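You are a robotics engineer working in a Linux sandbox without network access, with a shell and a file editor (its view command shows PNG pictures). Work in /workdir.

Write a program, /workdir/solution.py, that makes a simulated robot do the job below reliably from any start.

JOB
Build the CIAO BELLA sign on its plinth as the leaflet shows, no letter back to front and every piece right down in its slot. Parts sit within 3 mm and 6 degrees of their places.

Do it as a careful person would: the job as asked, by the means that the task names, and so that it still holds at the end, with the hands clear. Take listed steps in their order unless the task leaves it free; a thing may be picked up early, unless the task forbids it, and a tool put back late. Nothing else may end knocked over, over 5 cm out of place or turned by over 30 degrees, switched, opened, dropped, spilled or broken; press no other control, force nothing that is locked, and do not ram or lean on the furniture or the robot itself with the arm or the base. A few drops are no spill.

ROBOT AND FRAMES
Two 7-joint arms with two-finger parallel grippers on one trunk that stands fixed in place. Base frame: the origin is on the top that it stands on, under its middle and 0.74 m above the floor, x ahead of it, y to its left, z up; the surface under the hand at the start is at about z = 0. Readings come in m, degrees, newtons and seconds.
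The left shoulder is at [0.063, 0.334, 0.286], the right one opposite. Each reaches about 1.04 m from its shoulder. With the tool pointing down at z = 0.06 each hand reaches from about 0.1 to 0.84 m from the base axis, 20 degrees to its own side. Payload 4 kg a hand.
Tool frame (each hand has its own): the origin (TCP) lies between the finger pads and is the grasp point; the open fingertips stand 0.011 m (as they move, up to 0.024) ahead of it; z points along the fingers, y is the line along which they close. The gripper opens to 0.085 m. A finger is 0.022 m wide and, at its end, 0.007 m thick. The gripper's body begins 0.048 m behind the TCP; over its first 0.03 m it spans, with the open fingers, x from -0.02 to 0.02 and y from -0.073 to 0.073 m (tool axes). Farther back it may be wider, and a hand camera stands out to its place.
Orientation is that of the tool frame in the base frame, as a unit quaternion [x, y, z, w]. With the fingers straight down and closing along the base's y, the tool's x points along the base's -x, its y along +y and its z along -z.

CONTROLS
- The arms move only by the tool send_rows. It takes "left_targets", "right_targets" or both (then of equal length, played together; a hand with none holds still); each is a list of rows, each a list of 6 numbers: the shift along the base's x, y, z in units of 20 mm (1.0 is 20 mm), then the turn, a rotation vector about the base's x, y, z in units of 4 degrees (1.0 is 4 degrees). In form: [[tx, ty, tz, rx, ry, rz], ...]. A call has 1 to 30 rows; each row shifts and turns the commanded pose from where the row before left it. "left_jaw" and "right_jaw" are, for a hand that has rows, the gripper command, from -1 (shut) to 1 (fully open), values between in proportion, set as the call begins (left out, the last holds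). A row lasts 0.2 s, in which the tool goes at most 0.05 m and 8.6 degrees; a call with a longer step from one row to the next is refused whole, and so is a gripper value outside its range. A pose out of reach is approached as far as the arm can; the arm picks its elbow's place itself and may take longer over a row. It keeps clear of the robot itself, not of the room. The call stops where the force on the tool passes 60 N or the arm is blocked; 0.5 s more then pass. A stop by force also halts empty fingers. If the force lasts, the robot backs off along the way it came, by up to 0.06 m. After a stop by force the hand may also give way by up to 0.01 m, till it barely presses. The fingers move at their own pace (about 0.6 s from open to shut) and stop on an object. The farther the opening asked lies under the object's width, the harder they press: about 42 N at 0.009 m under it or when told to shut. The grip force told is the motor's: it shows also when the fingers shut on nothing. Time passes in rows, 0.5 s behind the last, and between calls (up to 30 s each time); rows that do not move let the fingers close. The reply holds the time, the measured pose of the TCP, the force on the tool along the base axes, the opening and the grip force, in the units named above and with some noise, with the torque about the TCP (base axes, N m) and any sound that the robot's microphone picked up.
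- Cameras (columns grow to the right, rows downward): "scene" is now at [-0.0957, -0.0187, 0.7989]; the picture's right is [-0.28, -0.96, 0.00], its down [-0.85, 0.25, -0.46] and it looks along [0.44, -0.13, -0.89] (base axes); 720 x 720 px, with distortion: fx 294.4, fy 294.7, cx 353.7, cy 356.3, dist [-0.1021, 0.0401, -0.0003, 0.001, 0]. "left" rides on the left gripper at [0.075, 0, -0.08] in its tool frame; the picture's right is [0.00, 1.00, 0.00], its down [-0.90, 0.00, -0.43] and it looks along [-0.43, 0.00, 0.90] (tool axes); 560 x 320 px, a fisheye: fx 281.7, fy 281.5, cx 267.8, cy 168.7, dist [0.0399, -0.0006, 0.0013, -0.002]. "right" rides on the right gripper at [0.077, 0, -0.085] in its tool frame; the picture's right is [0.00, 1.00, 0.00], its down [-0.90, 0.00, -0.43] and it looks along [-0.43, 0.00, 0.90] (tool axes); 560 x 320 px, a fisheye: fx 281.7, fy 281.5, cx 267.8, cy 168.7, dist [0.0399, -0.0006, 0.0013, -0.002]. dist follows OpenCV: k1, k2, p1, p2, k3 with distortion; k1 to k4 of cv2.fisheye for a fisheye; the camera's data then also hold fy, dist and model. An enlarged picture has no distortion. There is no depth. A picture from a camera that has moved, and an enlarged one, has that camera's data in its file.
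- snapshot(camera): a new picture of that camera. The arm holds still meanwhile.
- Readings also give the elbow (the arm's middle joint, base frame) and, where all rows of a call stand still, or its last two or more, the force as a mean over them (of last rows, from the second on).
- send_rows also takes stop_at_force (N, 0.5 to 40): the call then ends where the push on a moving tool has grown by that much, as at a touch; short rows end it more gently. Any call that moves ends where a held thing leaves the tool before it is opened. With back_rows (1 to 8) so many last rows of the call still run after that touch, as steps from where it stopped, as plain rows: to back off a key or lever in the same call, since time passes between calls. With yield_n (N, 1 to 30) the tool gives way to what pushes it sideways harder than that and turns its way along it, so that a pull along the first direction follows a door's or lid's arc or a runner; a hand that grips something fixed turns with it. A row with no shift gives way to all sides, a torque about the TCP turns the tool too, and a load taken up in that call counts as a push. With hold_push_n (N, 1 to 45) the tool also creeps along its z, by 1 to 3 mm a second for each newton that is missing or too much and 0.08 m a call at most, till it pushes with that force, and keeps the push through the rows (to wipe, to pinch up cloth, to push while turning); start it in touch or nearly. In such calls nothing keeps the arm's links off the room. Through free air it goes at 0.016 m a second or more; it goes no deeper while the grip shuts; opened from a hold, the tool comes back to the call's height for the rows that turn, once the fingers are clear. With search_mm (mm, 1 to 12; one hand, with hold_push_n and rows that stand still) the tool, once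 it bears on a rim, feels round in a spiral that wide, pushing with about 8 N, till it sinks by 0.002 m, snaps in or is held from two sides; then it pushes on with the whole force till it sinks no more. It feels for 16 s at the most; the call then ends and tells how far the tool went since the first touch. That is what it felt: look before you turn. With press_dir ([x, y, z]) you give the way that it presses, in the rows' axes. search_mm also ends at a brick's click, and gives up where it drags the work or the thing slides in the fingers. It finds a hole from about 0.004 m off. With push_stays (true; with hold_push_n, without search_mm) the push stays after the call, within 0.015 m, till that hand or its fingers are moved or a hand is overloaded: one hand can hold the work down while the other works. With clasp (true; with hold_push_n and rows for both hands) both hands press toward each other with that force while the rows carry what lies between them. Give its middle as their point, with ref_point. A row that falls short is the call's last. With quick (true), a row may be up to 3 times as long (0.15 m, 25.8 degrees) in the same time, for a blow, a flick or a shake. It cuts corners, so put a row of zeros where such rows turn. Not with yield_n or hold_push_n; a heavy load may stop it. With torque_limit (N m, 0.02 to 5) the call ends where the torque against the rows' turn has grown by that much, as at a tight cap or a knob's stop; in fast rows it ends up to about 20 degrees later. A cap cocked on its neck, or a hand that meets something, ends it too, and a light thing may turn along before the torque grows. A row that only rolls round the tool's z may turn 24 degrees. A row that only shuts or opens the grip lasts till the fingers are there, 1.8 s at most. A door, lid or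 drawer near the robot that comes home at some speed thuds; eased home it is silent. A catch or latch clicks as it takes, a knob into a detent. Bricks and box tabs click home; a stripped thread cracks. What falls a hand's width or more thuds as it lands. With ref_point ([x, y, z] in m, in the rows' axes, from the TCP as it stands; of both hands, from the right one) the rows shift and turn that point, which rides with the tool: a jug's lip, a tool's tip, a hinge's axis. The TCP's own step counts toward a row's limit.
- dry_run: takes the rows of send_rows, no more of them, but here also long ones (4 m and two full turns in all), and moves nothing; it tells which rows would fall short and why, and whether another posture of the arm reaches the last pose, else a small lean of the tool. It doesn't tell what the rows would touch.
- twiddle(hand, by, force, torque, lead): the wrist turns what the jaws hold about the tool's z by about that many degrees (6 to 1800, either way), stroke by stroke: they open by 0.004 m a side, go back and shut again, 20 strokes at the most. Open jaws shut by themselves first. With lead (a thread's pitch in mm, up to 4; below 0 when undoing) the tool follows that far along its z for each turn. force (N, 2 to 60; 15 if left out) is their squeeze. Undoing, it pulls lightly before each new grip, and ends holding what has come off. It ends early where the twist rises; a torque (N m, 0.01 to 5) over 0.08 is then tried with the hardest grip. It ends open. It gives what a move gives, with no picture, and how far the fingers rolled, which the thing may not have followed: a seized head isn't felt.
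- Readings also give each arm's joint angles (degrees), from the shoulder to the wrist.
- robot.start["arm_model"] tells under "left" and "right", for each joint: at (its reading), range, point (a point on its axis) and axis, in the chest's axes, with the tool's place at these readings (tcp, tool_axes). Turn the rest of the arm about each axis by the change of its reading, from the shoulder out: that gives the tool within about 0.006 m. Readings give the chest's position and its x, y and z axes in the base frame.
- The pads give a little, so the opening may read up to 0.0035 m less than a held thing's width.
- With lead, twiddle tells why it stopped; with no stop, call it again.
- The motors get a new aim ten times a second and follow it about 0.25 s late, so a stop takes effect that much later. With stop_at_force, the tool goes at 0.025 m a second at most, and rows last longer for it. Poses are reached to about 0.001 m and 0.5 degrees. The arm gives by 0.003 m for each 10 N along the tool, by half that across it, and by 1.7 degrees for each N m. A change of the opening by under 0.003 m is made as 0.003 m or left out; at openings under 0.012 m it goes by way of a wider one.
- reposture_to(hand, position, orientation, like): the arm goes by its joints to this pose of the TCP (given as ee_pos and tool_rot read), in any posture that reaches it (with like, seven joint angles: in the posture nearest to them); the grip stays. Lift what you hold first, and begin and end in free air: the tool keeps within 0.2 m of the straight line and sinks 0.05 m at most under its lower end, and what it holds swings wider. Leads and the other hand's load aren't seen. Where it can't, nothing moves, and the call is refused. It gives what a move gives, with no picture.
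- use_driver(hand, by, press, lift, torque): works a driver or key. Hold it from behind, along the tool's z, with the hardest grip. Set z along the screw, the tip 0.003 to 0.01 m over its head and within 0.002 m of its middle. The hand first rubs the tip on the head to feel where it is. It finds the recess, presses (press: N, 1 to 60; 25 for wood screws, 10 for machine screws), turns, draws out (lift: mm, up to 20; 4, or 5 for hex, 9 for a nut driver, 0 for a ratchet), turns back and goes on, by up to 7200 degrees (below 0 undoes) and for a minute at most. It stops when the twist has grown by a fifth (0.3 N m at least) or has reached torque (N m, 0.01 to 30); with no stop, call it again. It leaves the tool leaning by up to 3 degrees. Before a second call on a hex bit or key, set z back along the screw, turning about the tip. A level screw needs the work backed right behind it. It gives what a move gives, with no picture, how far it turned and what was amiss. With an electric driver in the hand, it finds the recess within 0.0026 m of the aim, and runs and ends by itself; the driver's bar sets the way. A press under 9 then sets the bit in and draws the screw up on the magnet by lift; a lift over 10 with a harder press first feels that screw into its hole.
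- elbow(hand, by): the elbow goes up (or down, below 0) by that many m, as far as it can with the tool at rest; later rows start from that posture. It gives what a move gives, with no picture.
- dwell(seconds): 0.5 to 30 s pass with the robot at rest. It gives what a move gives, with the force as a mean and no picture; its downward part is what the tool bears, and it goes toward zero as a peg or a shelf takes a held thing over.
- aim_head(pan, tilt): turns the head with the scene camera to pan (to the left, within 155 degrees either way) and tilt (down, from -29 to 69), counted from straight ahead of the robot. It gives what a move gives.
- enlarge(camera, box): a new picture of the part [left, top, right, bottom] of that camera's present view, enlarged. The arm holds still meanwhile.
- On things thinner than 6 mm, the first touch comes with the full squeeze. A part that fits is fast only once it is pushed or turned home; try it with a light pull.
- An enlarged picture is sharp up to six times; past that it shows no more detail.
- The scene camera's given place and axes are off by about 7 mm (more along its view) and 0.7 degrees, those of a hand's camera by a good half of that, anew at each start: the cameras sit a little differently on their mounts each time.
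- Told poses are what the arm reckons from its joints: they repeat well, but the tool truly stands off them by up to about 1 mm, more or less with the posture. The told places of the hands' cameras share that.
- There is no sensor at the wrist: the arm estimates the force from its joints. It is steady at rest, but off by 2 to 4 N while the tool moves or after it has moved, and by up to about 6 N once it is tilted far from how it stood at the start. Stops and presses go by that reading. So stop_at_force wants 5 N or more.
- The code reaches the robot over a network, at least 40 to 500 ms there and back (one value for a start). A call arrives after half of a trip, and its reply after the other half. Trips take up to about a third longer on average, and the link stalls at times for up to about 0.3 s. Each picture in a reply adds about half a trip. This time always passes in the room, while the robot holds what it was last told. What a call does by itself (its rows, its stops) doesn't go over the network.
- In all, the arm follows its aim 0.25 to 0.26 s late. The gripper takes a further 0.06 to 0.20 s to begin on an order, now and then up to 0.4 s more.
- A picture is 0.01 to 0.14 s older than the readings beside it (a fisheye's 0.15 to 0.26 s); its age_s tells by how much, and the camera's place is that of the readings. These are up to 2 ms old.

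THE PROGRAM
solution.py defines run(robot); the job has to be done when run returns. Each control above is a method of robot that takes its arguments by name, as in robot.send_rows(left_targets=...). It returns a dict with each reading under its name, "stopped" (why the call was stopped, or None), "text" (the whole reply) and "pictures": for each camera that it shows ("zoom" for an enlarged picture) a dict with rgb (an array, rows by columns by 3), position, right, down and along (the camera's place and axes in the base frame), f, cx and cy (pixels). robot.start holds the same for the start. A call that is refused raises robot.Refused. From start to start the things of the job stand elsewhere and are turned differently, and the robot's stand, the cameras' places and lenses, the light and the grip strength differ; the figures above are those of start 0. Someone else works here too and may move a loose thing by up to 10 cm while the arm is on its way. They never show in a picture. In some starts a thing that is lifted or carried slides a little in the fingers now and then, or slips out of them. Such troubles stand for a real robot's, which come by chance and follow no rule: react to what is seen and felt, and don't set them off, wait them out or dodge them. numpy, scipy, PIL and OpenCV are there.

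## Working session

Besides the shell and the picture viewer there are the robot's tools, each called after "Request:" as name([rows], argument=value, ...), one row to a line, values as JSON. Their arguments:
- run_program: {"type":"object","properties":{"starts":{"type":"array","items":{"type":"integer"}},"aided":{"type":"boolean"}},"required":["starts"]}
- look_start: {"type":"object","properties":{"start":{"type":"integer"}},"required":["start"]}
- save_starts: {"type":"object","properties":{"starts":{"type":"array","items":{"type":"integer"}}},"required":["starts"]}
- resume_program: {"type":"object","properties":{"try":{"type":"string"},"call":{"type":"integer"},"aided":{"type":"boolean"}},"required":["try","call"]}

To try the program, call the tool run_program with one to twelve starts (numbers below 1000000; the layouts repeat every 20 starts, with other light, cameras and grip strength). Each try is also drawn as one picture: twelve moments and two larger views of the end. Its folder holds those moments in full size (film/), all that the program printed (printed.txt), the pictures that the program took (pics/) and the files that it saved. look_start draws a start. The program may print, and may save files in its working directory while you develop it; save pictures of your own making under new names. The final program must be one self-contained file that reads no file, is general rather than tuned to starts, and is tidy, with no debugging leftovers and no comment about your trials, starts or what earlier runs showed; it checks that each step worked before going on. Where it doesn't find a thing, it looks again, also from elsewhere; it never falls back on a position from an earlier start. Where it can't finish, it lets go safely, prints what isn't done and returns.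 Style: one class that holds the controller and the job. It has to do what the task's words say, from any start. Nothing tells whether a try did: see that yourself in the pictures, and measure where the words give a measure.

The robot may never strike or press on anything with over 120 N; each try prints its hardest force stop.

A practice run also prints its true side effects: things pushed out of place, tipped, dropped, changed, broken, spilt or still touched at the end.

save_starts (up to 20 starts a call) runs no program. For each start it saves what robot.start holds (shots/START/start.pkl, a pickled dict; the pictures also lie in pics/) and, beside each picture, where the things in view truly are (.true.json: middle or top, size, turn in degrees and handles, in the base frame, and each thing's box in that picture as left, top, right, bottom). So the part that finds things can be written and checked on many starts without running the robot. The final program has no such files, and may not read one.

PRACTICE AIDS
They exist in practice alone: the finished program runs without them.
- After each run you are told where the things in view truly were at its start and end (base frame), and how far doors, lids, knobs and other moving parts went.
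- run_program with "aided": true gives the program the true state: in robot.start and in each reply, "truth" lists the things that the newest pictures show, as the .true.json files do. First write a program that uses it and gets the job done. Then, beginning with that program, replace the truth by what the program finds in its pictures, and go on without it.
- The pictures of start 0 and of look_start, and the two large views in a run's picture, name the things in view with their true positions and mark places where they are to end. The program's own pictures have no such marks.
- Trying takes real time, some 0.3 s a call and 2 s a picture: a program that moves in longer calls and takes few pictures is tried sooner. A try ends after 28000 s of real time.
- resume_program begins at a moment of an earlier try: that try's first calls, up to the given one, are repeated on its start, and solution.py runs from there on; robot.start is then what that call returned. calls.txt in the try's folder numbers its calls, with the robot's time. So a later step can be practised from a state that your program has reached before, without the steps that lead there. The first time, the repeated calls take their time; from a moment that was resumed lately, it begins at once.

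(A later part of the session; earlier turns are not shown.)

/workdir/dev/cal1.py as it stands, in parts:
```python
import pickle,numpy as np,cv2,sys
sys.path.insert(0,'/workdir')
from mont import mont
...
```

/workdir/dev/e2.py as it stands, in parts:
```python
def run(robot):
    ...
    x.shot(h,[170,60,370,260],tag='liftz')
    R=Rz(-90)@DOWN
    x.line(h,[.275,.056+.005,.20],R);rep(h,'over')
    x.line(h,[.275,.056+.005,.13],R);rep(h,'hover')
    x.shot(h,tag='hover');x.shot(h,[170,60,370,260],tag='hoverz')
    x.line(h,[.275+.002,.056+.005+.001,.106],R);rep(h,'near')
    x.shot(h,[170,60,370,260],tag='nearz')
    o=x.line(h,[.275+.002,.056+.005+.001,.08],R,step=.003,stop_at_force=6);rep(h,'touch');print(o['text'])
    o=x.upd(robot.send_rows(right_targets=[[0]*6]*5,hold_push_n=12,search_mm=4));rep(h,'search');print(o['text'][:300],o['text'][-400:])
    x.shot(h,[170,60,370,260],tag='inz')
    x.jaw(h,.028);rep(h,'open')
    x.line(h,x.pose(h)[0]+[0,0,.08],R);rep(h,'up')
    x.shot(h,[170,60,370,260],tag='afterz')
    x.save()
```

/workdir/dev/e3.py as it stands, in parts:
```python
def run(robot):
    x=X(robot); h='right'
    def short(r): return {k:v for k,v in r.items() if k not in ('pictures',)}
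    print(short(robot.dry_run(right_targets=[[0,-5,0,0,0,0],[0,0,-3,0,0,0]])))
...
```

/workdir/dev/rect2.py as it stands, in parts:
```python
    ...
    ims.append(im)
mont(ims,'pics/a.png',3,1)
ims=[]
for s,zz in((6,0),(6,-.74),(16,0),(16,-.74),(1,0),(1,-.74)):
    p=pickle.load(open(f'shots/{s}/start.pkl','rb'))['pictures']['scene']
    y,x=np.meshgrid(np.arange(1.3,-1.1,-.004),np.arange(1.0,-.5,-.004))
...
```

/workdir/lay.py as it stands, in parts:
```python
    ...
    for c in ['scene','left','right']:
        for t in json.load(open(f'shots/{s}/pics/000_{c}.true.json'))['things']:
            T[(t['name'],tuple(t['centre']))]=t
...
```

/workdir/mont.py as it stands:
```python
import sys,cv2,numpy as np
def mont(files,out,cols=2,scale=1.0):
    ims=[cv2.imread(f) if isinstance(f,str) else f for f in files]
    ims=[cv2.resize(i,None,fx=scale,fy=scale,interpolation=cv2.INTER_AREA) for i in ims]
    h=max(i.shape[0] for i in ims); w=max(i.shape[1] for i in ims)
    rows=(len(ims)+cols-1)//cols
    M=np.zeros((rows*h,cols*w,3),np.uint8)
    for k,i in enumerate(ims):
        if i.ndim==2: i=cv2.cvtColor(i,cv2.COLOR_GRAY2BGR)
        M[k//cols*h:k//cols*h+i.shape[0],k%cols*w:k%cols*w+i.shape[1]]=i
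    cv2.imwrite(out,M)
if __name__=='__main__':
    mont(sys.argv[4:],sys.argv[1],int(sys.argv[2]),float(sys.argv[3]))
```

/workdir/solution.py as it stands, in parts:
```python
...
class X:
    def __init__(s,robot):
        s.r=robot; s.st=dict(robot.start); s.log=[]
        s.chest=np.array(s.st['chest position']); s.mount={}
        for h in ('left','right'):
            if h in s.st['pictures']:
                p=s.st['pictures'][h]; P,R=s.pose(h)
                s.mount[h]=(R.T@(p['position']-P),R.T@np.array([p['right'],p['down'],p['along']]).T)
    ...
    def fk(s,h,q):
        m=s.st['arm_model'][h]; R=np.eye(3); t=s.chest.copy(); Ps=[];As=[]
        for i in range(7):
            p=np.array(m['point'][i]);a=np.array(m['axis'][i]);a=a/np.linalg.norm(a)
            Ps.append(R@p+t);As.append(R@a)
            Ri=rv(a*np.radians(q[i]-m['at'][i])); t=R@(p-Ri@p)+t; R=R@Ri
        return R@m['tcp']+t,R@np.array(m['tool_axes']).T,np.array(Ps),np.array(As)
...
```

```bash
cd /workdir
cat > dev/col.py <<'E'
import pickle,json,numpy as np,cv2,sys
sys.path.insert(0,'/workdir')
from mont import mont
tiles=[]
for s in range(20):
    st=pickle.load(open(f'shots/{s}/start.pkl','rb'))
    for c in ['scene','left','right']:
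        rgb=st['pictures'][c]['rgb'];m=np.zeros(rgb.shape[:2],bool)
        for t in json.load(open(f'shots/{s}/pics/000_{c}.true.json'))['things']:
            if 'box' in t and t['name']!='leaflet':
                l,u,r,b=t['box'];m[max(u-8,0):b+8,max(l-8,0):r+8]=1
        hsv=cv2.cvtColor(cv2.GaussianBlur(rgb,(0,0),.7).astype(np.float32)/255,cv2.COLOR_RGB2HSV)[m]
        hsv=hsv[hsv[:,2]>.12]
        H=np.histogram2d(hsv[:,1],(hsv[:,0]+60)%360,bins=[100,360],range=[[0,1],[0,360]])[0]
        tiles.append(H/max(1,len(hsv))*1e4)
H=np.log1p(np.max(tiles,0)*1.0);im=cv2.applyColorMap((H/H.max()*255).astype(np.uint8)[::-1],cv2.COLORMAP_TURBO);im=cv2.resize(im,None,fx=4,fy=4,interpolation=0)
for h in range(-60,300,20): cv2.putText(im,str(h),((h+60)*4,12),0,.4,(255,255,255));im[15:,(h+60)*4]=128
for s in range(1,10): im[400-s*40]=128
cv2.imwrite('pics/a.png',im)
E
python3 dev/col.py
```

```text
(no output)
```

View /workdir/pics/a.png

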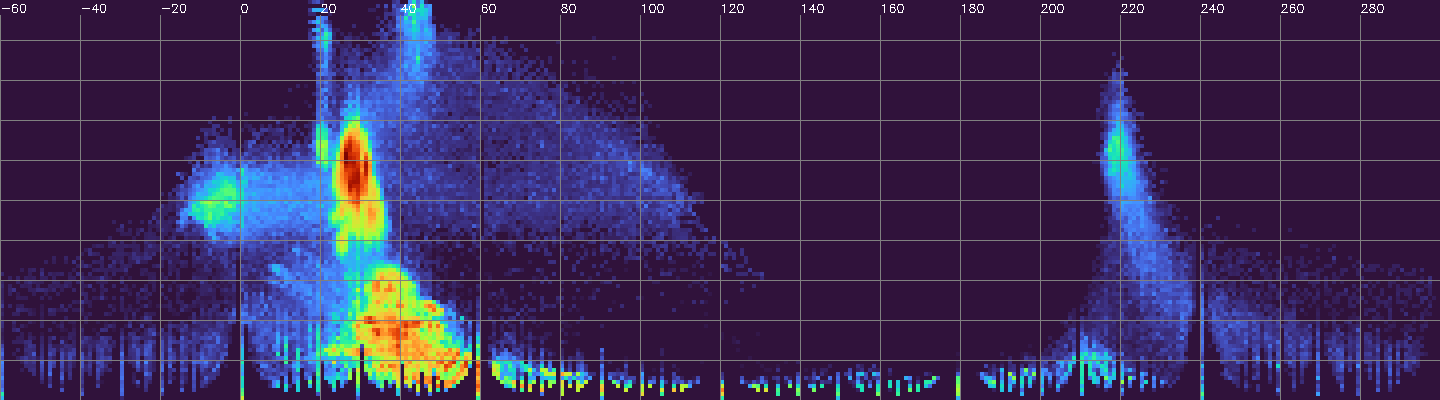

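```bash
cd /workdir; df -h . | tail -1; mkdir -p src
cat > src/a_geom.py <<'E'
"""Builds the CIAO BELLA sign: each piece is found by its shape and set in its slot.

Poses are 4 x 4 matrices in metres. The frame of a piece, and that of the plinth, has x along
the reading direction, y to the back and z up; a piece's origin is the underside of its foot.
"""
import itertools
from types import SimpleNamespace

import cv2
import numpy as np
from numpy.linalg import inv, norm
from scipy.spatial.transform import Rotation

MM = 1e-3
HANDS = ("left", "right")

# The leaflet's steps 2 to 6, as (piece, step of the plinth, slot from the left).
LEAFLET_ORDER = (
    ("pink B", "low", 0), ("pink E", "low", 1),
    ("pink L", "low", 2), ("pink L", "low", 3), ("pink A", "low", 4),
    ("blue C", "high", 1), ("blue I", "high", 2),
    ("blue A", "high", 3), ("blue O", "high", 4),
    ("yellow lemon", "high", 0), ("yellow lemon", "high", 5),
)

# Sizes of the kit.
PLINTH_HALF = (0.185, 0.057)
RISER_Y = 0.001
STEPS = {"low": (5, -0.033, 0.026), "high": (6, 0.029, 0.092)}  # slots, their y, their z
SLOT_PITCH = 0.058
SLOT_HALF = (0.0122, 0.0062)
TAB = 0.016
HOLDER_TOP = 0.022
LEAFLET_HALF, LEAFLET_LENGTH, LEAFLET_LEAN = 0.21, 0.297, 27

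# The hand and the arm.
PINCH = 0.012  # from the TCP to the part of the pads that holds a piece
APPROACH_OPENING = 0.038
RELEASE_OPENING = 0.028
FULL_OPENING = 0.085
LINK_RADIUS = 0.048
JOINT_LOW = np.array([-150, -60, -1, 14, -150, 12, -152])
JOINT_HIGH = np.array([150, 100, 1, 141, 150, 112, 152])


def shift(x=0.0, y=0.0, z=0.0):
    pose = np.eye(4)
    pose[:3, 3] = x, y, z
    return pose


def turn(axis, degrees):
    i, j = {"x": (1, 2), "y": (2, 0), "z": (0, 1)}[axis]
    cos, sin = np.cos(np.radians(degrees)), np.sin(np.radians(degrees))
    pose = np.eye(4)
    pose[i, i], pose[i, j], pose[j, i], pose[j, j] = cos, -sin, sin, cos
    return pose


def frame(origin, rotation):
    pose = shift(*origin)
    pose[:3, :3] = rotation
    return pose


def from_twist(twist):
    return frame(twist[:3], Rotation.from_rotvec(twist[3:]).as_matrix())


def to_twist(pose):
    return np.r_[pose[:3, 3], Rotation.from_matrix(pose[:3, :3]).as_rotvec()]


def apart(a, b):
    """The distance (m) and the angle (degrees) between two poses."""
    twist = to_twist(inv(a) @ b)
    return norm(twist[:3]), np.degrees(norm(twist[3:]))


def blend(a, b, share):
    return a @ from_twist(share * to_twist(inv(a) @ b))


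def moved(pose, points):
    return np.asarray(points) @ pose[:3, :3].T + pose[:3, 3]


def unit(vectors):
    return vectors / np.maximum(norm(vectors, axis=-1, keepdims=True), 1e-12)


def ramp(values, zero, one):
    return np.clip((values - zero) / (one - zero), 0, 1)


def lean(pose):
    """How far the z of a pose is from upright, in degrees."""
    return np.degrees(np.arccos(np.clip(pose[2, 2], -1, 1)))


def heading(pose):
    return np.degrees(np.arctan2(pose[1, 0], pose[0, 0]))


def slack(millimetres, degrees):
    """The expected error of a pose along and about its three axes."""
    return np.r_[np.ones(3) * millimetres * MM, np.radians(np.ones(3) * degrees)]


# Solids are boxes with rounded edges: (pose, half sizes, radius).

def box(pose, low, high):
    low, high = np.array(low), np.array(high)
    return pose @ shift(*(low + high) / 2), (high - low) / 2, 0.0


def rod(a, b, radius):
    a, b = np.array(a, float), np.array(b, float)
    rotation = Rotation.align_vectors([b - a], [[0, 0, 1]])[0].as_matrix()
    return frame((a + b) / 2, rotation), np.array([0, 0, norm(b - a) / 2]), radius


def placed(pose, solids):
    return [(pose @ own, half, radius) for own, half, radius in solids]


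def stacked(solids):
    poses, halves, radii = (np.array(part) for part in zip(*solids))
    return SimpleNamespace(into=inv(poses), half=halves, radius=radii)


def within(stack, points):
    """The points in the frame of each solid of a stack."""
    return points @ stack.into[:, :3, :3].transpose(0, 2, 1) + stack.into[:, None, :3, 3]


def distances(stack, points):
    """How far each point is from the nearest solid, below zero inside."""
    beyond = np.abs(within(stack, points)) - stack.half[:, None]
    signed = norm(np.maximum(beyond, 0), axis=2) + np.minimum(beyond.max(axis=2), 0)
    return (signed - stack.radius[:, None]).min(axis=0)


def hidden(solids, points, eye):
    """Which points have a solid between themselves and the eye."""
    stack = stacked(solids)
    start = within(stack, points)
    ray = within(stack, eye[None]) - start + 1e-12
    half = (stack.half + stack.radius[:, None])[:, None]
    a, b = (-half - start) / ray, (half - start) / ray
    enter, leave = np.minimum(a, b).max(axis=2), np.maximum(a, b).min(axis=2)
    return ((enter < leave) & (leave > 0) & (enter < 1)).any(axis=0)


def skin(solids, spacing):
    """Points on the faces of boxes."""
    points = []
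    for pose, half, _ in solids:
        axes = [np.linspace(-1, 1, int(np.ceil(2 * h / spacing)) + 1) for h in half]
        grid = np.array(list(itertools.product(*axes)))
        points.append(moved(pose, grid[np.abs(grid).max(axis=1) == 1] * half))
    return np.vstack(points)


def hand_solids(opening):
    """The gripper with its linkage and cameras, in the tool frame."""
    tool, pad = np.eye(4), opening / 2
    tip = np.sqrt(0.057 ** 2 - (pad - 0.005) ** 2) - 0.032
    hinge, knuckle = (pad + 0.0075, tip - 0.044), (pad + 0.0255, tip - 0.051)
    links = ((hinge, (0.0127, -0.076), 0.02), (hinge, knuckle, 0.0135),
             (knuckle, (0.06, -0.061 - 0.3 * opening), 0.0135))
    finger = [box(tool, (-0.011, pad, tip - 0.0375), (0.011, pad + 0.007, tip)),
              box(tool, (-0.008, pad + 0.007, tip - 0.042), (0.008, pad + 0.0125, tip - 0.006))]
    for (y0, z0), (y1, z1), width in links:
        along = shift(0, y0, z0) @ turn("x", np.degrees(np.arctan2(z1 - z0, y1 - y0)))
        length = np.hypot(y1 - y0, z1 - z0)
        finger.append(box(along, (-width, -0.005, -0.006), (width, length + 0.005, 0.006)))
    other = [(np.diag([1, -1, 1, 1]) @ pose @ np.diag([1, -1, 1, 1]), half, radius)
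             for pose, half, radius in finger]
    return finger + other + [
        box(tool, (-0.015, -0.02, -0.065), (0.015, 0.02, -0.047)),
        box(tool, (-0.015, -0.04, -0.1), (0.015, 0.04, -0.065)),
        box(tool, (-0.036, -0.036, -0.17), (0.036, 0.036, -0.095)),
        box(tool, (-0.053, -0.016, -0.12), (-0.03, 0.016, -0.08)),
        box(tool, (0.036, -0.045, -0.167), (0.077, 0.045, -0.127)),
        box(tool, (0.036, -0.008, -0.122), (0.07, 0.008, -0.1)),
        box(shift(0.081, 0, -0.098) @ turn("y", -25), (-0.014, -0.016, -0.013),
            (0.014, 0.016, 0.011)),
    ]


def arc(x, z, rx, rz, start, end):
    angles = np.radians(np.linspace(start, end, int(abs(end - start) / 15) + 2))
    return list(zip(x + rx * np.cos(angles), z + rz * np.sin(angles)))


def mirrored(outline):
    return [(-x, z) for x, z in reversed(outline)]


def drawings():
    """The faces of the pieces in mm over the foot: their parts as (half thickness, outline,
    holes), whether they read the same from behind, and where the fingers take them."""
    half_a = [(9, 11.4), (11.8, 0), (23.3, 0), (7.7, 58)]
    half_i = [(13, 0), (13, 11), (5.5, 11), (5.5, 47), (13, 47), (13, 58)]
    half_lemon = ([(7, 0)] + arc(0, 18, 21, 17, -70.5, -13) + [(24.3, 16.1), (26, 18), (24.3, 19.9)]
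                  + arc(0, 18, 21, 17, 13, 84))
    leaf = [(9.8, 33), (14.5, 37.3), (17.8, 43.2), (18.8, 50.6), (11.6, 48.9), (5.8, 45),
            (2, 39.8), (0.7, 34.9)]
    bowls = arc(2.5, 18, 18, 18, -90, 48) + arc(1.2, 41.5, 16.5, 16.5, -33, 90)
    return {
        "A": ([(8, half_a + mirrored(half_a), [(-5.6, 23), (0, 45), (5.6, 23)])], True, (0, 40)),
        "B": ([(8, [(-19.5, 58), (-19.5, 0)] + bowls,
                [(-8.5, 11), (-8.5, 25)] + arc(2.5, 18, 7, 7, 90, -90),
                [(-8.5, 36), (-8.5, 47)] + arc(1.2, 41.5, 5.5, 5.5, 90, -90))], False, (-5, 41)),
        "C": ([(8, arc(3, 29, 23.5, 29, 50, 310) + arc(3, 29, 12.5, 18, 305, 55))],
              False, (-8, 43)),
        "E": ([(8, [(-18, 0), (18, 0), (18, 11), (-7, 11), (-7, 24), (13, 24), (13, 35), (-7, 35),
                    (-7, 47), (18, 47), (18, 58), (-18, 58)])], False, (-7, 42)),
        "I": ([(8, half_i + mirrored(half_i))], True, (0, 42)),
        "L": ([(8, [(-18, 0), (18, 0), (18, 11), (-7, 11), (-7, 58), (-18, 58)])],
              False, (-12.5, 41)),
        "O": ([(8, arc(0, 29, 22.5, 29, 0, 360)[1:], arc(0, 29, 11.5, 18, 360, 0)[1:])],
              True, (0, 44)),
        "lemon": ([(8, half_lemon + mirrored(half_lemon)), (6, leaf), (6, mirrored(leaf))],
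                  True, (0, 24)),
    }


def edge_points(a, b, spacing):
    count = max(1, round(norm(b - a) / spacing))
    return a + (b - a) * ((np.arange(count) + 0.5) / count)[:, None]


def edge_table(edges):
    """Joins (points, direction, normal, normal) of edges into arrays with a row for each point."""
    columns = [np.vstack([np.broadcast_to(edge[i], edge[0].shape) for edge in edges])
               for i in range(4)]
    return SimpleNamespace(**dict(zip(("point", "along", "first", "second"), columns)))


def thickness_at(model, points):
    """Half the thickness of a piece at the x and z of points in its frame."""
    cells = np.clip(np.rint((points[..., ::2] + 0.04) / 0.00025).astype(int), 0, 479)
    return model.relief[cells[..., 1], cells[..., 0]]


def piece_model(parts, symmetric, pinch):
    """All that vision and planning need to know of one shape."""
    foot = (9, [(-25, -6), (25, -6), (25, 0), (-25, 0)])
    prisms = [(half * MM, [(np.array(loop) + (0, 6)) * MM for loop in loops])
              for half, *loops in sorted(parts + [foot], key=lambda part: part[0])]
    model = SimpleNamespace(prisms=prisms, symmetric=symmetric, relief=np.full((480, 480), -1.0),
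                            pinch=np.array([pinch[0], 0, pinch[1] + 6]) * MM)
    edges, cloud, across = [], [], np.array([0.0, 1.0, 0.0])
    for half, loops in prisms:
        cells = [np.rint((loop + 0.04) / 0.00025).astype(np.int32) for loop in loops]
        cv2.fillPoly(model.relief, cells, half)
        for loop in loops:
            corners = np.insert(loop, 1, 0, axis=1)
            along = unit(np.roll(corners, -1, axis=0) - corners)
            outward = np.cross(across, along)
            for i, (a, b) in enumerate(zip(corners, np.roll(corners, -1, axis=0))):
                edges += [(edge_points(a, b, 3 * MM) + side * half, along[i], outward[i], side)
                          for side in (across, -across)]
                if outward[i - 1] @ along[i] < 0:
                    ridge = edge_points(a - across * half, a + across * half, 3 * MM)
                    edges.append((ridge, across, outward[i - 1], outward[i]))
                cloud += [edge_points(a, b, 1.5 * MM) - outward[i] * 0.7 * MM + across * y
                          for y in np.linspace(0.7 * MM - half, half - 0.7 * MM, 11)]
    table = edge_table(edges)
    probe = table.point + 0.5 * MM * table.first * (1, 0, 1) * 1.0
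    free = thickness_at(model, probe) < np.abs(probe[:, 1]) - 0.3 * MM
    model.edges = SimpleNamespace(**{name: rows[free] for name, rows in vars(table).items()})
    grid = np.mgrid[-27:27:1.5, 0:1, 0.7:64:1.5].reshape(3, -1).T * MM
    depth = thickness_at(model, grid)
    cloud += [(grid + side * (depth[:, None] - 0.7 * MM))[depth > 0] for side in (across, -across)]
    model.cloud = np.vstack(cloud).astype(np.float32)
    outline = np.vstack([loop for _, loops in prisms[:-1] for loop in loops])
    (left, _), (right, top) = outline.min(axis=0), outline.max(axis=0)
    own = np.eye(4)
    model.solids = [box(own, (left, -0.008, 0.006), (right, 0.008, top)),
                    box(own, (-0.025, -0.009, 0), (0.025, 0.009, 0.006)),
                    box(own, (-0.012, -0.006, -TAB), (0.012, 0.006, 0))]
    model.skin = skin(model.solids, 0.01)
    model.middle = np.array([0, 0, (top - TAB) / 2 + 0.004])
    return model


def slot_pose(step, index):
    count, y, z = STEPS[step]
    return shift((index - (count - 1) / 2) * SLOT_PITCH, y, z)


def plinth_model():
    """The plinth's solids, the edges round its two top faces and the rims of its slots."""
    length, depth = PLINTH_HALF
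    up, edges, solids = np.array([0.0, 0.0, 1.0]), [], []

    def rectangle(middle, half, spacing, sides, rim):
        corners = middle + np.array([(-1, -1, 0), (1, -1, 0), (1, 1, 0), (-1, 1, 0)]) * (*half, 0)
        for i in sides:
            a, b = corners[i], corners[(i + 1) % 4]
            outward = np.cross(unit(b - a), up)
            edges.append((edge_points(a, b, spacing), unit(b - a), -outward if rim else outward, up))

    for step, front, back, sides in (("low", -depth, RISER_Y, (0, 1, 3)),
                                     ("high", RISER_Y, depth, (0, 1, 2, 3))):
        height = STEPS[step][2]
        solids.append(box(np.eye(4), (-length, front, 0), (length, back, height)))
        rectangle(np.array([0, (front + back) / 2, height]), (length, (back - front) / 2),
                  5 * MM, sides, False)
    outer = sum(len(edge[0]) for edge in edges)
    for step, (count, _, _) in STEPS.items():
        for index in range(count):
            rectangle(slot_pose(step, index)[:3, 3], SLOT_HALF, 4 * MM, range(4), True)
    table = edge_table(edges)
    return SimpleNamespace(edges=table, rim=np.arange(len(table.point)) >= outer, solids=solids)
E
cat > src/b_motion.py <<'E'


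class SignBuilder:
    """The controller of the two arms and the job that they do."""

    def __init__(self, robot):
        self.robot = robot
        self.state = dict(robot.start)
        self.lens = dict(robot.start["pictures"])
        self.aim = {hand: self.tool(hand) for hand in HANDS}
        self.arms = {hand: self.arm_geometry(hand) for hand in HANDS}
        self.camera_mount = {hand: inv(self.tool(hand)) @ self.told_pose(self.lens[hand])
                             for hand in HANDS}
        self.camera_error = {"left": self.estimate(np.eye(4), slack(4, 0.4)),
                             "right": self.estimate(np.eye(4), slack(4, 0.4)),
                             "scene": self.estimate(np.eye(4), slack(8, 0.7))}
        self.models = {shape: piece_model(*drawing) for shape, drawing in drawings().items()}
        self.skins = {}
        self.held = {hand: None for hand in HANDS}
        self.table = None
        self.plinth = None
        self.leaflet = None
        self.pieces = []

    # ------------------------------------------------------------------ the arms

    def tool(self, hand):
        rotation = Rotation.from_quat(self.state[f"{hand}_tool_rot"]).as_matrix()
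        return frame(self.state[f"{hand}_ee_pos"], rotation)

    def joints(self, hand):
        return np.array(self.state[f"{hand}_joint angles"])

    def opening(self, hand):
        return self.state[f"{hand}_gripper_width"]

    def arm_geometry(self, hand):
        model = self.state["arm_model"][hand]
        points = np.array(model["point"])
        shoulder = np.add(self.state["chest position"], (*points[0, :2], points[1, 2]))
        return SimpleNamespace(shoulder=shoulder, side=-np.sign(model["axis"][0][2]),
                               upper=norm(points[3] - points[1]), fore=norm(points[5] - points[3]),
                               wrist=norm(model["tcp"] - points[5]))

    def forward(self, hand, joints):
        """The tool's pose at these joint angles, and the shoulder, elbow and wrist."""
        arm = self.arms[hand]
        q = joints * (-arm.side, 1, arm.side, 1, arm.side, 1, arm.side)
        elbow = shift(*arm.shoulder) @ turn("z", q[0]) @ turn("y", q[1]) @ shift(z=arm.upper)
        wrist = elbow @ turn("z", q[2]) @ turn("y", q[3]) @ shift(z=arm.fore)
        tool = wrist @ turn("z", q[4]) @ turn("y", q[5]) @ turn("z", q[6] + 180)
        return tool @ shift(z=arm.wrist), np.array([arm.shoulder, elbow[:3, 3], wrist[:3, 3]])

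    def posture(self, hand, pose, near=None):
        """The joint angles for a pose with the elbow straight up. With `near` they are unwrapped
        toward those angles; without, None stands for a pose that is not well within reach."""
        arm = self.arms[hand]
        reach = pose[:3, 3] - arm.wrist * pose[:3, 2] - arm.shoulder
        cos = (reach @ reach - arm.upper ** 2 - arm.fore ** 2) / (2 * arm.upper * arm.fore)
        bend = np.arccos(np.clip(cos, -1, 1))
        pitch = (np.arctan2(norm(reach[:2]), reach[2])
                 - np.arctan2(arm.fore * np.sin(bend), arm.upper + arm.fore * np.cos(bend)))
        swing, pitch, bend = np.degrees([np.arctan2(reach[1], reach[0]), pitch, bend])
        rest = inv(turn("z", swing) @ turn("y", pitch + bend)) @ pose @ turn("z", 180)
        wrist = np.degrees([np.arctan2(rest[1, 2], rest[0, 2]), np.arccos(np.clip(rest[2, 2], -1, 1)),
                            np.arctan2(rest[2, 1], -rest[2, 0])])
        joints = np.r_[-arm.side * swing, pitch, 0, bend, wrist * (arm.side, 1, arm.side)]
        if near is not None:
            joints[6] += 360 * round((near[4] + near[6] - joints[4] - joints[6]) / 360)
            return joints
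        return joints if np.all((JOINT_LOW <= joints) & (joints <= JOINT_HIGH)) else None

    def resting(self, hand):
        """The posture in which an arm waits: high and turned out of the other's way."""
        return np.array([-65, 0, 0, 98, 0, 82, np.clip(self.joints(hand)[6], -100, 100)])

    # ------------------------------------------------------------------ what is in the way

    def arm_solids(self, hand, joints):
        tool, (shoulder, elbow, wrist) = self.forward(hand, joints)
        flange = moved(tool, (0, 0, -0.19))
        links = [rod(a, b, LINK_RADIUS) for a, b in ((shoulder, elbow), (elbow, wrist),
                                                      (wrist, flange))]
        return links + placed(tool, [box(np.eye(4), (-0.053, -0.074, -0.17), (0.097, 0.074, 0.025))])

    def trunk_solids(self):
        bases = [rod(arm.shoulder * (1, 1, 0), arm.shoulder, LINK_RADIUS)
                 for arm in self.arms.values()]
        return bases + [rod((0, 0, 0), (0, 0, 0.09), 0.048), rod((-0.03, 0, 0.1), (-0.09, 0, 0.8), 0.03),
                        box(np.eye(4), (-0.06, -0.03, 0.05), (0.075, 0.03, 0.14))]

    def thing_solids(self, without=None):
        """The plinth, the leaflet and the pieces that stand or lie about."""
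        solids = []
        if self.plinth:
            solids += placed(self.plinth.pose, self.plinth.model.solids)
        if self.leaflet is not None:
            sheet = self.leaflet @ turn("x", -LEAFLET_LEAN)
            solids.append(box(sheet, (-LEAFLET_HALF - 0.01, -0.01, 0),
                              (LEAFLET_HALF + 0.01, 0.06, LEAFLET_LENGTH + 0.01)))
        for piece in self.pieces:
            if piece is not without and not any(piece is held for held in self.held.values()):
                solids += placed(piece.pose, piece.model.solids[:2])
        return solids

    def obstacles(self, hand, without=None, floor=HOLDER_TOP):
        """All that a hand has to keep clear of while the other arm rests."""
        other = HANDS[hand == "left"]
        world = np.eye(4)
        room = [box(world, (-2, -2, -1), (2, 2, floor))]
        if self.table:
            room += [box(world, (self.table.far, -2, 0), (2, 2, 2)),
                     box(world, (-2, -2, 0), (2, self.table.right - 0.1, 0.28))]
        robot = self.trunk_solids() + self.arm_solids(other, self.resting(other))
        return stacked(room + self.thing_solids(without)
                       + [(pose, half, radius + 0.008) for pose, half, radius in robot])

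    def clearance(self, hand, pose, opening, obstacles, load=None):
        """The least gap that the hand, its arm and a load (points in the tool frame) leave."""
        key = round(opening, 3)
        if key not in self.skins:
            self.skins[key] = skin(hand_solids(key), 0.011)
        points = moved(pose, self.skins[key] if load is None else np.vstack([self.skins[key], load]))
        shoulder, elbow, wrist = self.forward(hand, self.posture(hand, pose, np.zeros(7)))[1]
        links = np.vstack([np.linspace(moved(pose, (0, 0, -0.19)), wrist, 4),
                           np.linspace(wrist, elbow, 8)])
        upper_arm = np.clip((points - shoulder) @ unit(elbow - shoulder), 0, None)
        own = norm(points - shoulder - upper_arm[:, None] * unit(elbow - shoulder), axis=1)
        return min(distances(obstacles, points).min(), own.min() - LINK_RADIUS - 0.012,
                   distances(obstacles, links).min() - LINK_RADIUS)

    def load(self, hand):
        piece = self.held[hand]
        return None if piece is None else moved(piece.grip, piece.model.skin)

    # ------------------------------------------------------------------ moving

    @staticmethod
    def line(start, end, stride=0.04):
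        distance, angle = apart(start, end)
        count = int(max(distance / stride, angle / 8)) + 1
        return [blend(start, end, share) for share in np.arange(1, count + 1) / count]

    def sweep(self, hand, start, end, straight):
        """Poses between two postures, eased at both ends: the tool turns as the joints would
        turn it, and goes either straight or as the joints would take it."""
        shares = np.linspace(0, 1, 41)
        ends = [self.forward(hand, joints)[0][:3, 3] for joints in (start, end)]

        def at(share):
            pose = self.forward(hand, start + share * (end - start))[0]
            return frame(ends[0] + share * (ends[1] - ends[0]), pose[:3, :3]) if straight else pose

        steps = [apart(a, b) for a, b in itertools.pairwise(map(at, shares))]
        rows = np.r_[0, np.cumsum([max(d / 0.042, a / 7.8, 1e-6) for d, a in steps])]
        pace = np.r_[0.5, np.ones(int(rows[-1])), 0.5]
        return [at(share) for share in np.interp(np.cumsum(pace) / pace.sum() * rows[-1], rows, shares)]

    def route(self, hand, start, joints, goal, opening, obstacles, load=None):
        """The lowest clear way from a pose and its joint angles to a posture, or None."""
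        end = self.forward(hand, goal)[0]
        gaps = [self.clearance(hand, pose, opening, obstacles, load) for pose in (start, end)]
        for height in (0, 0.18, 0.21, 0.24, 0.27, 0.31, 0.35, 0.4):
            if 0 < height < min(start[2, 3], end[2, 3]):
                continue
            up, over = (shift(z=max(0, height - pose[2, 3])) @ pose for pose in (start, end))
            rise = self.line(start, up) if height > start[2, 3] else []
            sink = self.line(over, end) if height > end[2, 3] else []
            if any(self.posture(hand, pose) is None for pose in sink):
                continue
            first = self.posture(hand, up, joints)
            if first[3] < 5:
                continue
            for straight in (True, False):
                across = self.sweep(hand, first, self.posture(hand, over, goal), straight)
                if straight and not all(
                        8 < q[3] < 142 and q[5] > 10 and abs(q[0]) < 150
                        for q in (self.posture(hand, pose, goal) for pose in across)):
                    continue
                path = rise + across + sink
                if self.is_clear(hand, [start] + path, gaps, opening, obstacles, load):
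                    return path
        return None

    def is_clear(self, hand, path, end_gaps, opening, obstacles, load):
        """Whether a path keeps a good gap, which may narrow only toward its tight ends."""
        for a, b in itertools.pairwise(path):
            for pose in (blend(a, b, 0.5), b):
                wanted = min([0.018] + [gap - 0.002 + 0.1 * norm((pose - end)[:3, 3])
                                        for gap, end in zip(end_gaps, (path[0], path[-1]))])
                if self.clearance(hand, pose, opening, obstacles, load) < wanted:
                    return False
        return True

    @staticmethod
    def rows(path):
        return [np.r_[(b[:3, 3] - a[:3, 3]) / 0.02,
                      Rotation.from_matrix(b[:3, :3] @ a[:3, :3].T).as_rotvec(degrees=True) / 4].tolist()
                for a, b in itertools.pairwise(path)]

    def in_reach(self, hand, path):
        """Asks the robot whether it can follow a path from where the hand is."""
        kept = np.unique(np.linspace(0, len(path) - 1, min(len(path), 30)).round().astype(int))
        rows = self.rows([self.aim[hand]] + [path[i] for i in kept])
        return "fall short" not in self.robot.dry_run(**{f"{hand}_targets": rows})["text"]

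    def follow(self, hand, path, opening=None, **options):
        """Takes the tool through poses. Returns why it stopped, or None."""
        if opening is not None:
            options[f"{hand}_jaw"] = 2 * opening / FULL_OPENING - 1
        for first in range(0, len(path), 30):
            part = path[first:first + 30]
            options[f"{hand}_targets"] = self.rows([self.aim[hand]] + part)
            reply = self.robot.send_rows(**options)
            self.state.update(reply)
            measured = self.tool(hand)
            if reply["stopped"] or "hold_push_n" in options or apart(part[-1], measured)[0] > 0.004:
                self.aim[hand] = measured
            else:
                self.aim[hand] = blend(part[-1], measured, 0.3)
            if reply["stopped"]:
                return reply["stopped"]
        return None

    def slide(self, hand, pose, stride=0.03, **options):
        return self.follow(hand, self.line(self.aim[hand], pose, stride), **options)

    def set_opening(self, hand, opening):
        self.follow(hand, [self.aim[hand]] * 3, opening)

    def reposture(self, hand, goal):
        pose = self.forward(hand, goal)[0]
        try:
            reply = self.robot.reposture_to(
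                hand=hand, position=pose[:3, 3].tolist(), like=goal.tolist(),
                orientation=Rotation.from_matrix(pose[:3, :3]).as_quat().tolist())
        except self.robot.Refused:
            return False
        self.state.update(reply)
        self.aim[hand] = self.tool(hand)
        return not reply["stopped"]

    def travel(self, hand, goal, opening=None, floor=HOLDER_TOP):
        """Takes an arm clear of everything to a posture. Returns whether it got there."""
        width = max(self.opening(hand), opening or 0)
        path = self.route(hand, self.aim[hand], self.joints(hand), goal, width,
                          self.obstacles(hand, floor=floor), self.load(hand))
        if path is None:
            return False
        if not self.in_reach(hand, path):
            upright = self.posture(hand, self.aim[hand])
            if upright is None or not self.reposture(hand, upright) or not self.in_reach(hand, path):
                return False
        if self.follow(hand, path, opening):
            return False
        if abs(self.joints(hand)[2]) > 35 or abs(self.joints(hand)[6]) > 165:
            self.reposture(hand, goal)
        return apart(self.tool(hand), path[-1])[0] < 0.005

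    def rest(self, hand, floor=HOLDER_TOP):
        """Takes an arm to where it waits. Returns whether it is there."""
        goal = self.resting(hand)
        if apart(self.tool(hand), self.forward(hand, goal)[0])[0] < 0.03:
            return True
        return self.travel(hand, goal, floor=floor)

    def send(self, hand, goal, opening=None):
        """Takes one arm to a posture after the other has made room."""
        return self.rest(HANDS[hand == "left"]) and self.travel(hand, goal, opening)
E
```

```text
/dev/vda        252G  1.5G   80G   2% /
```

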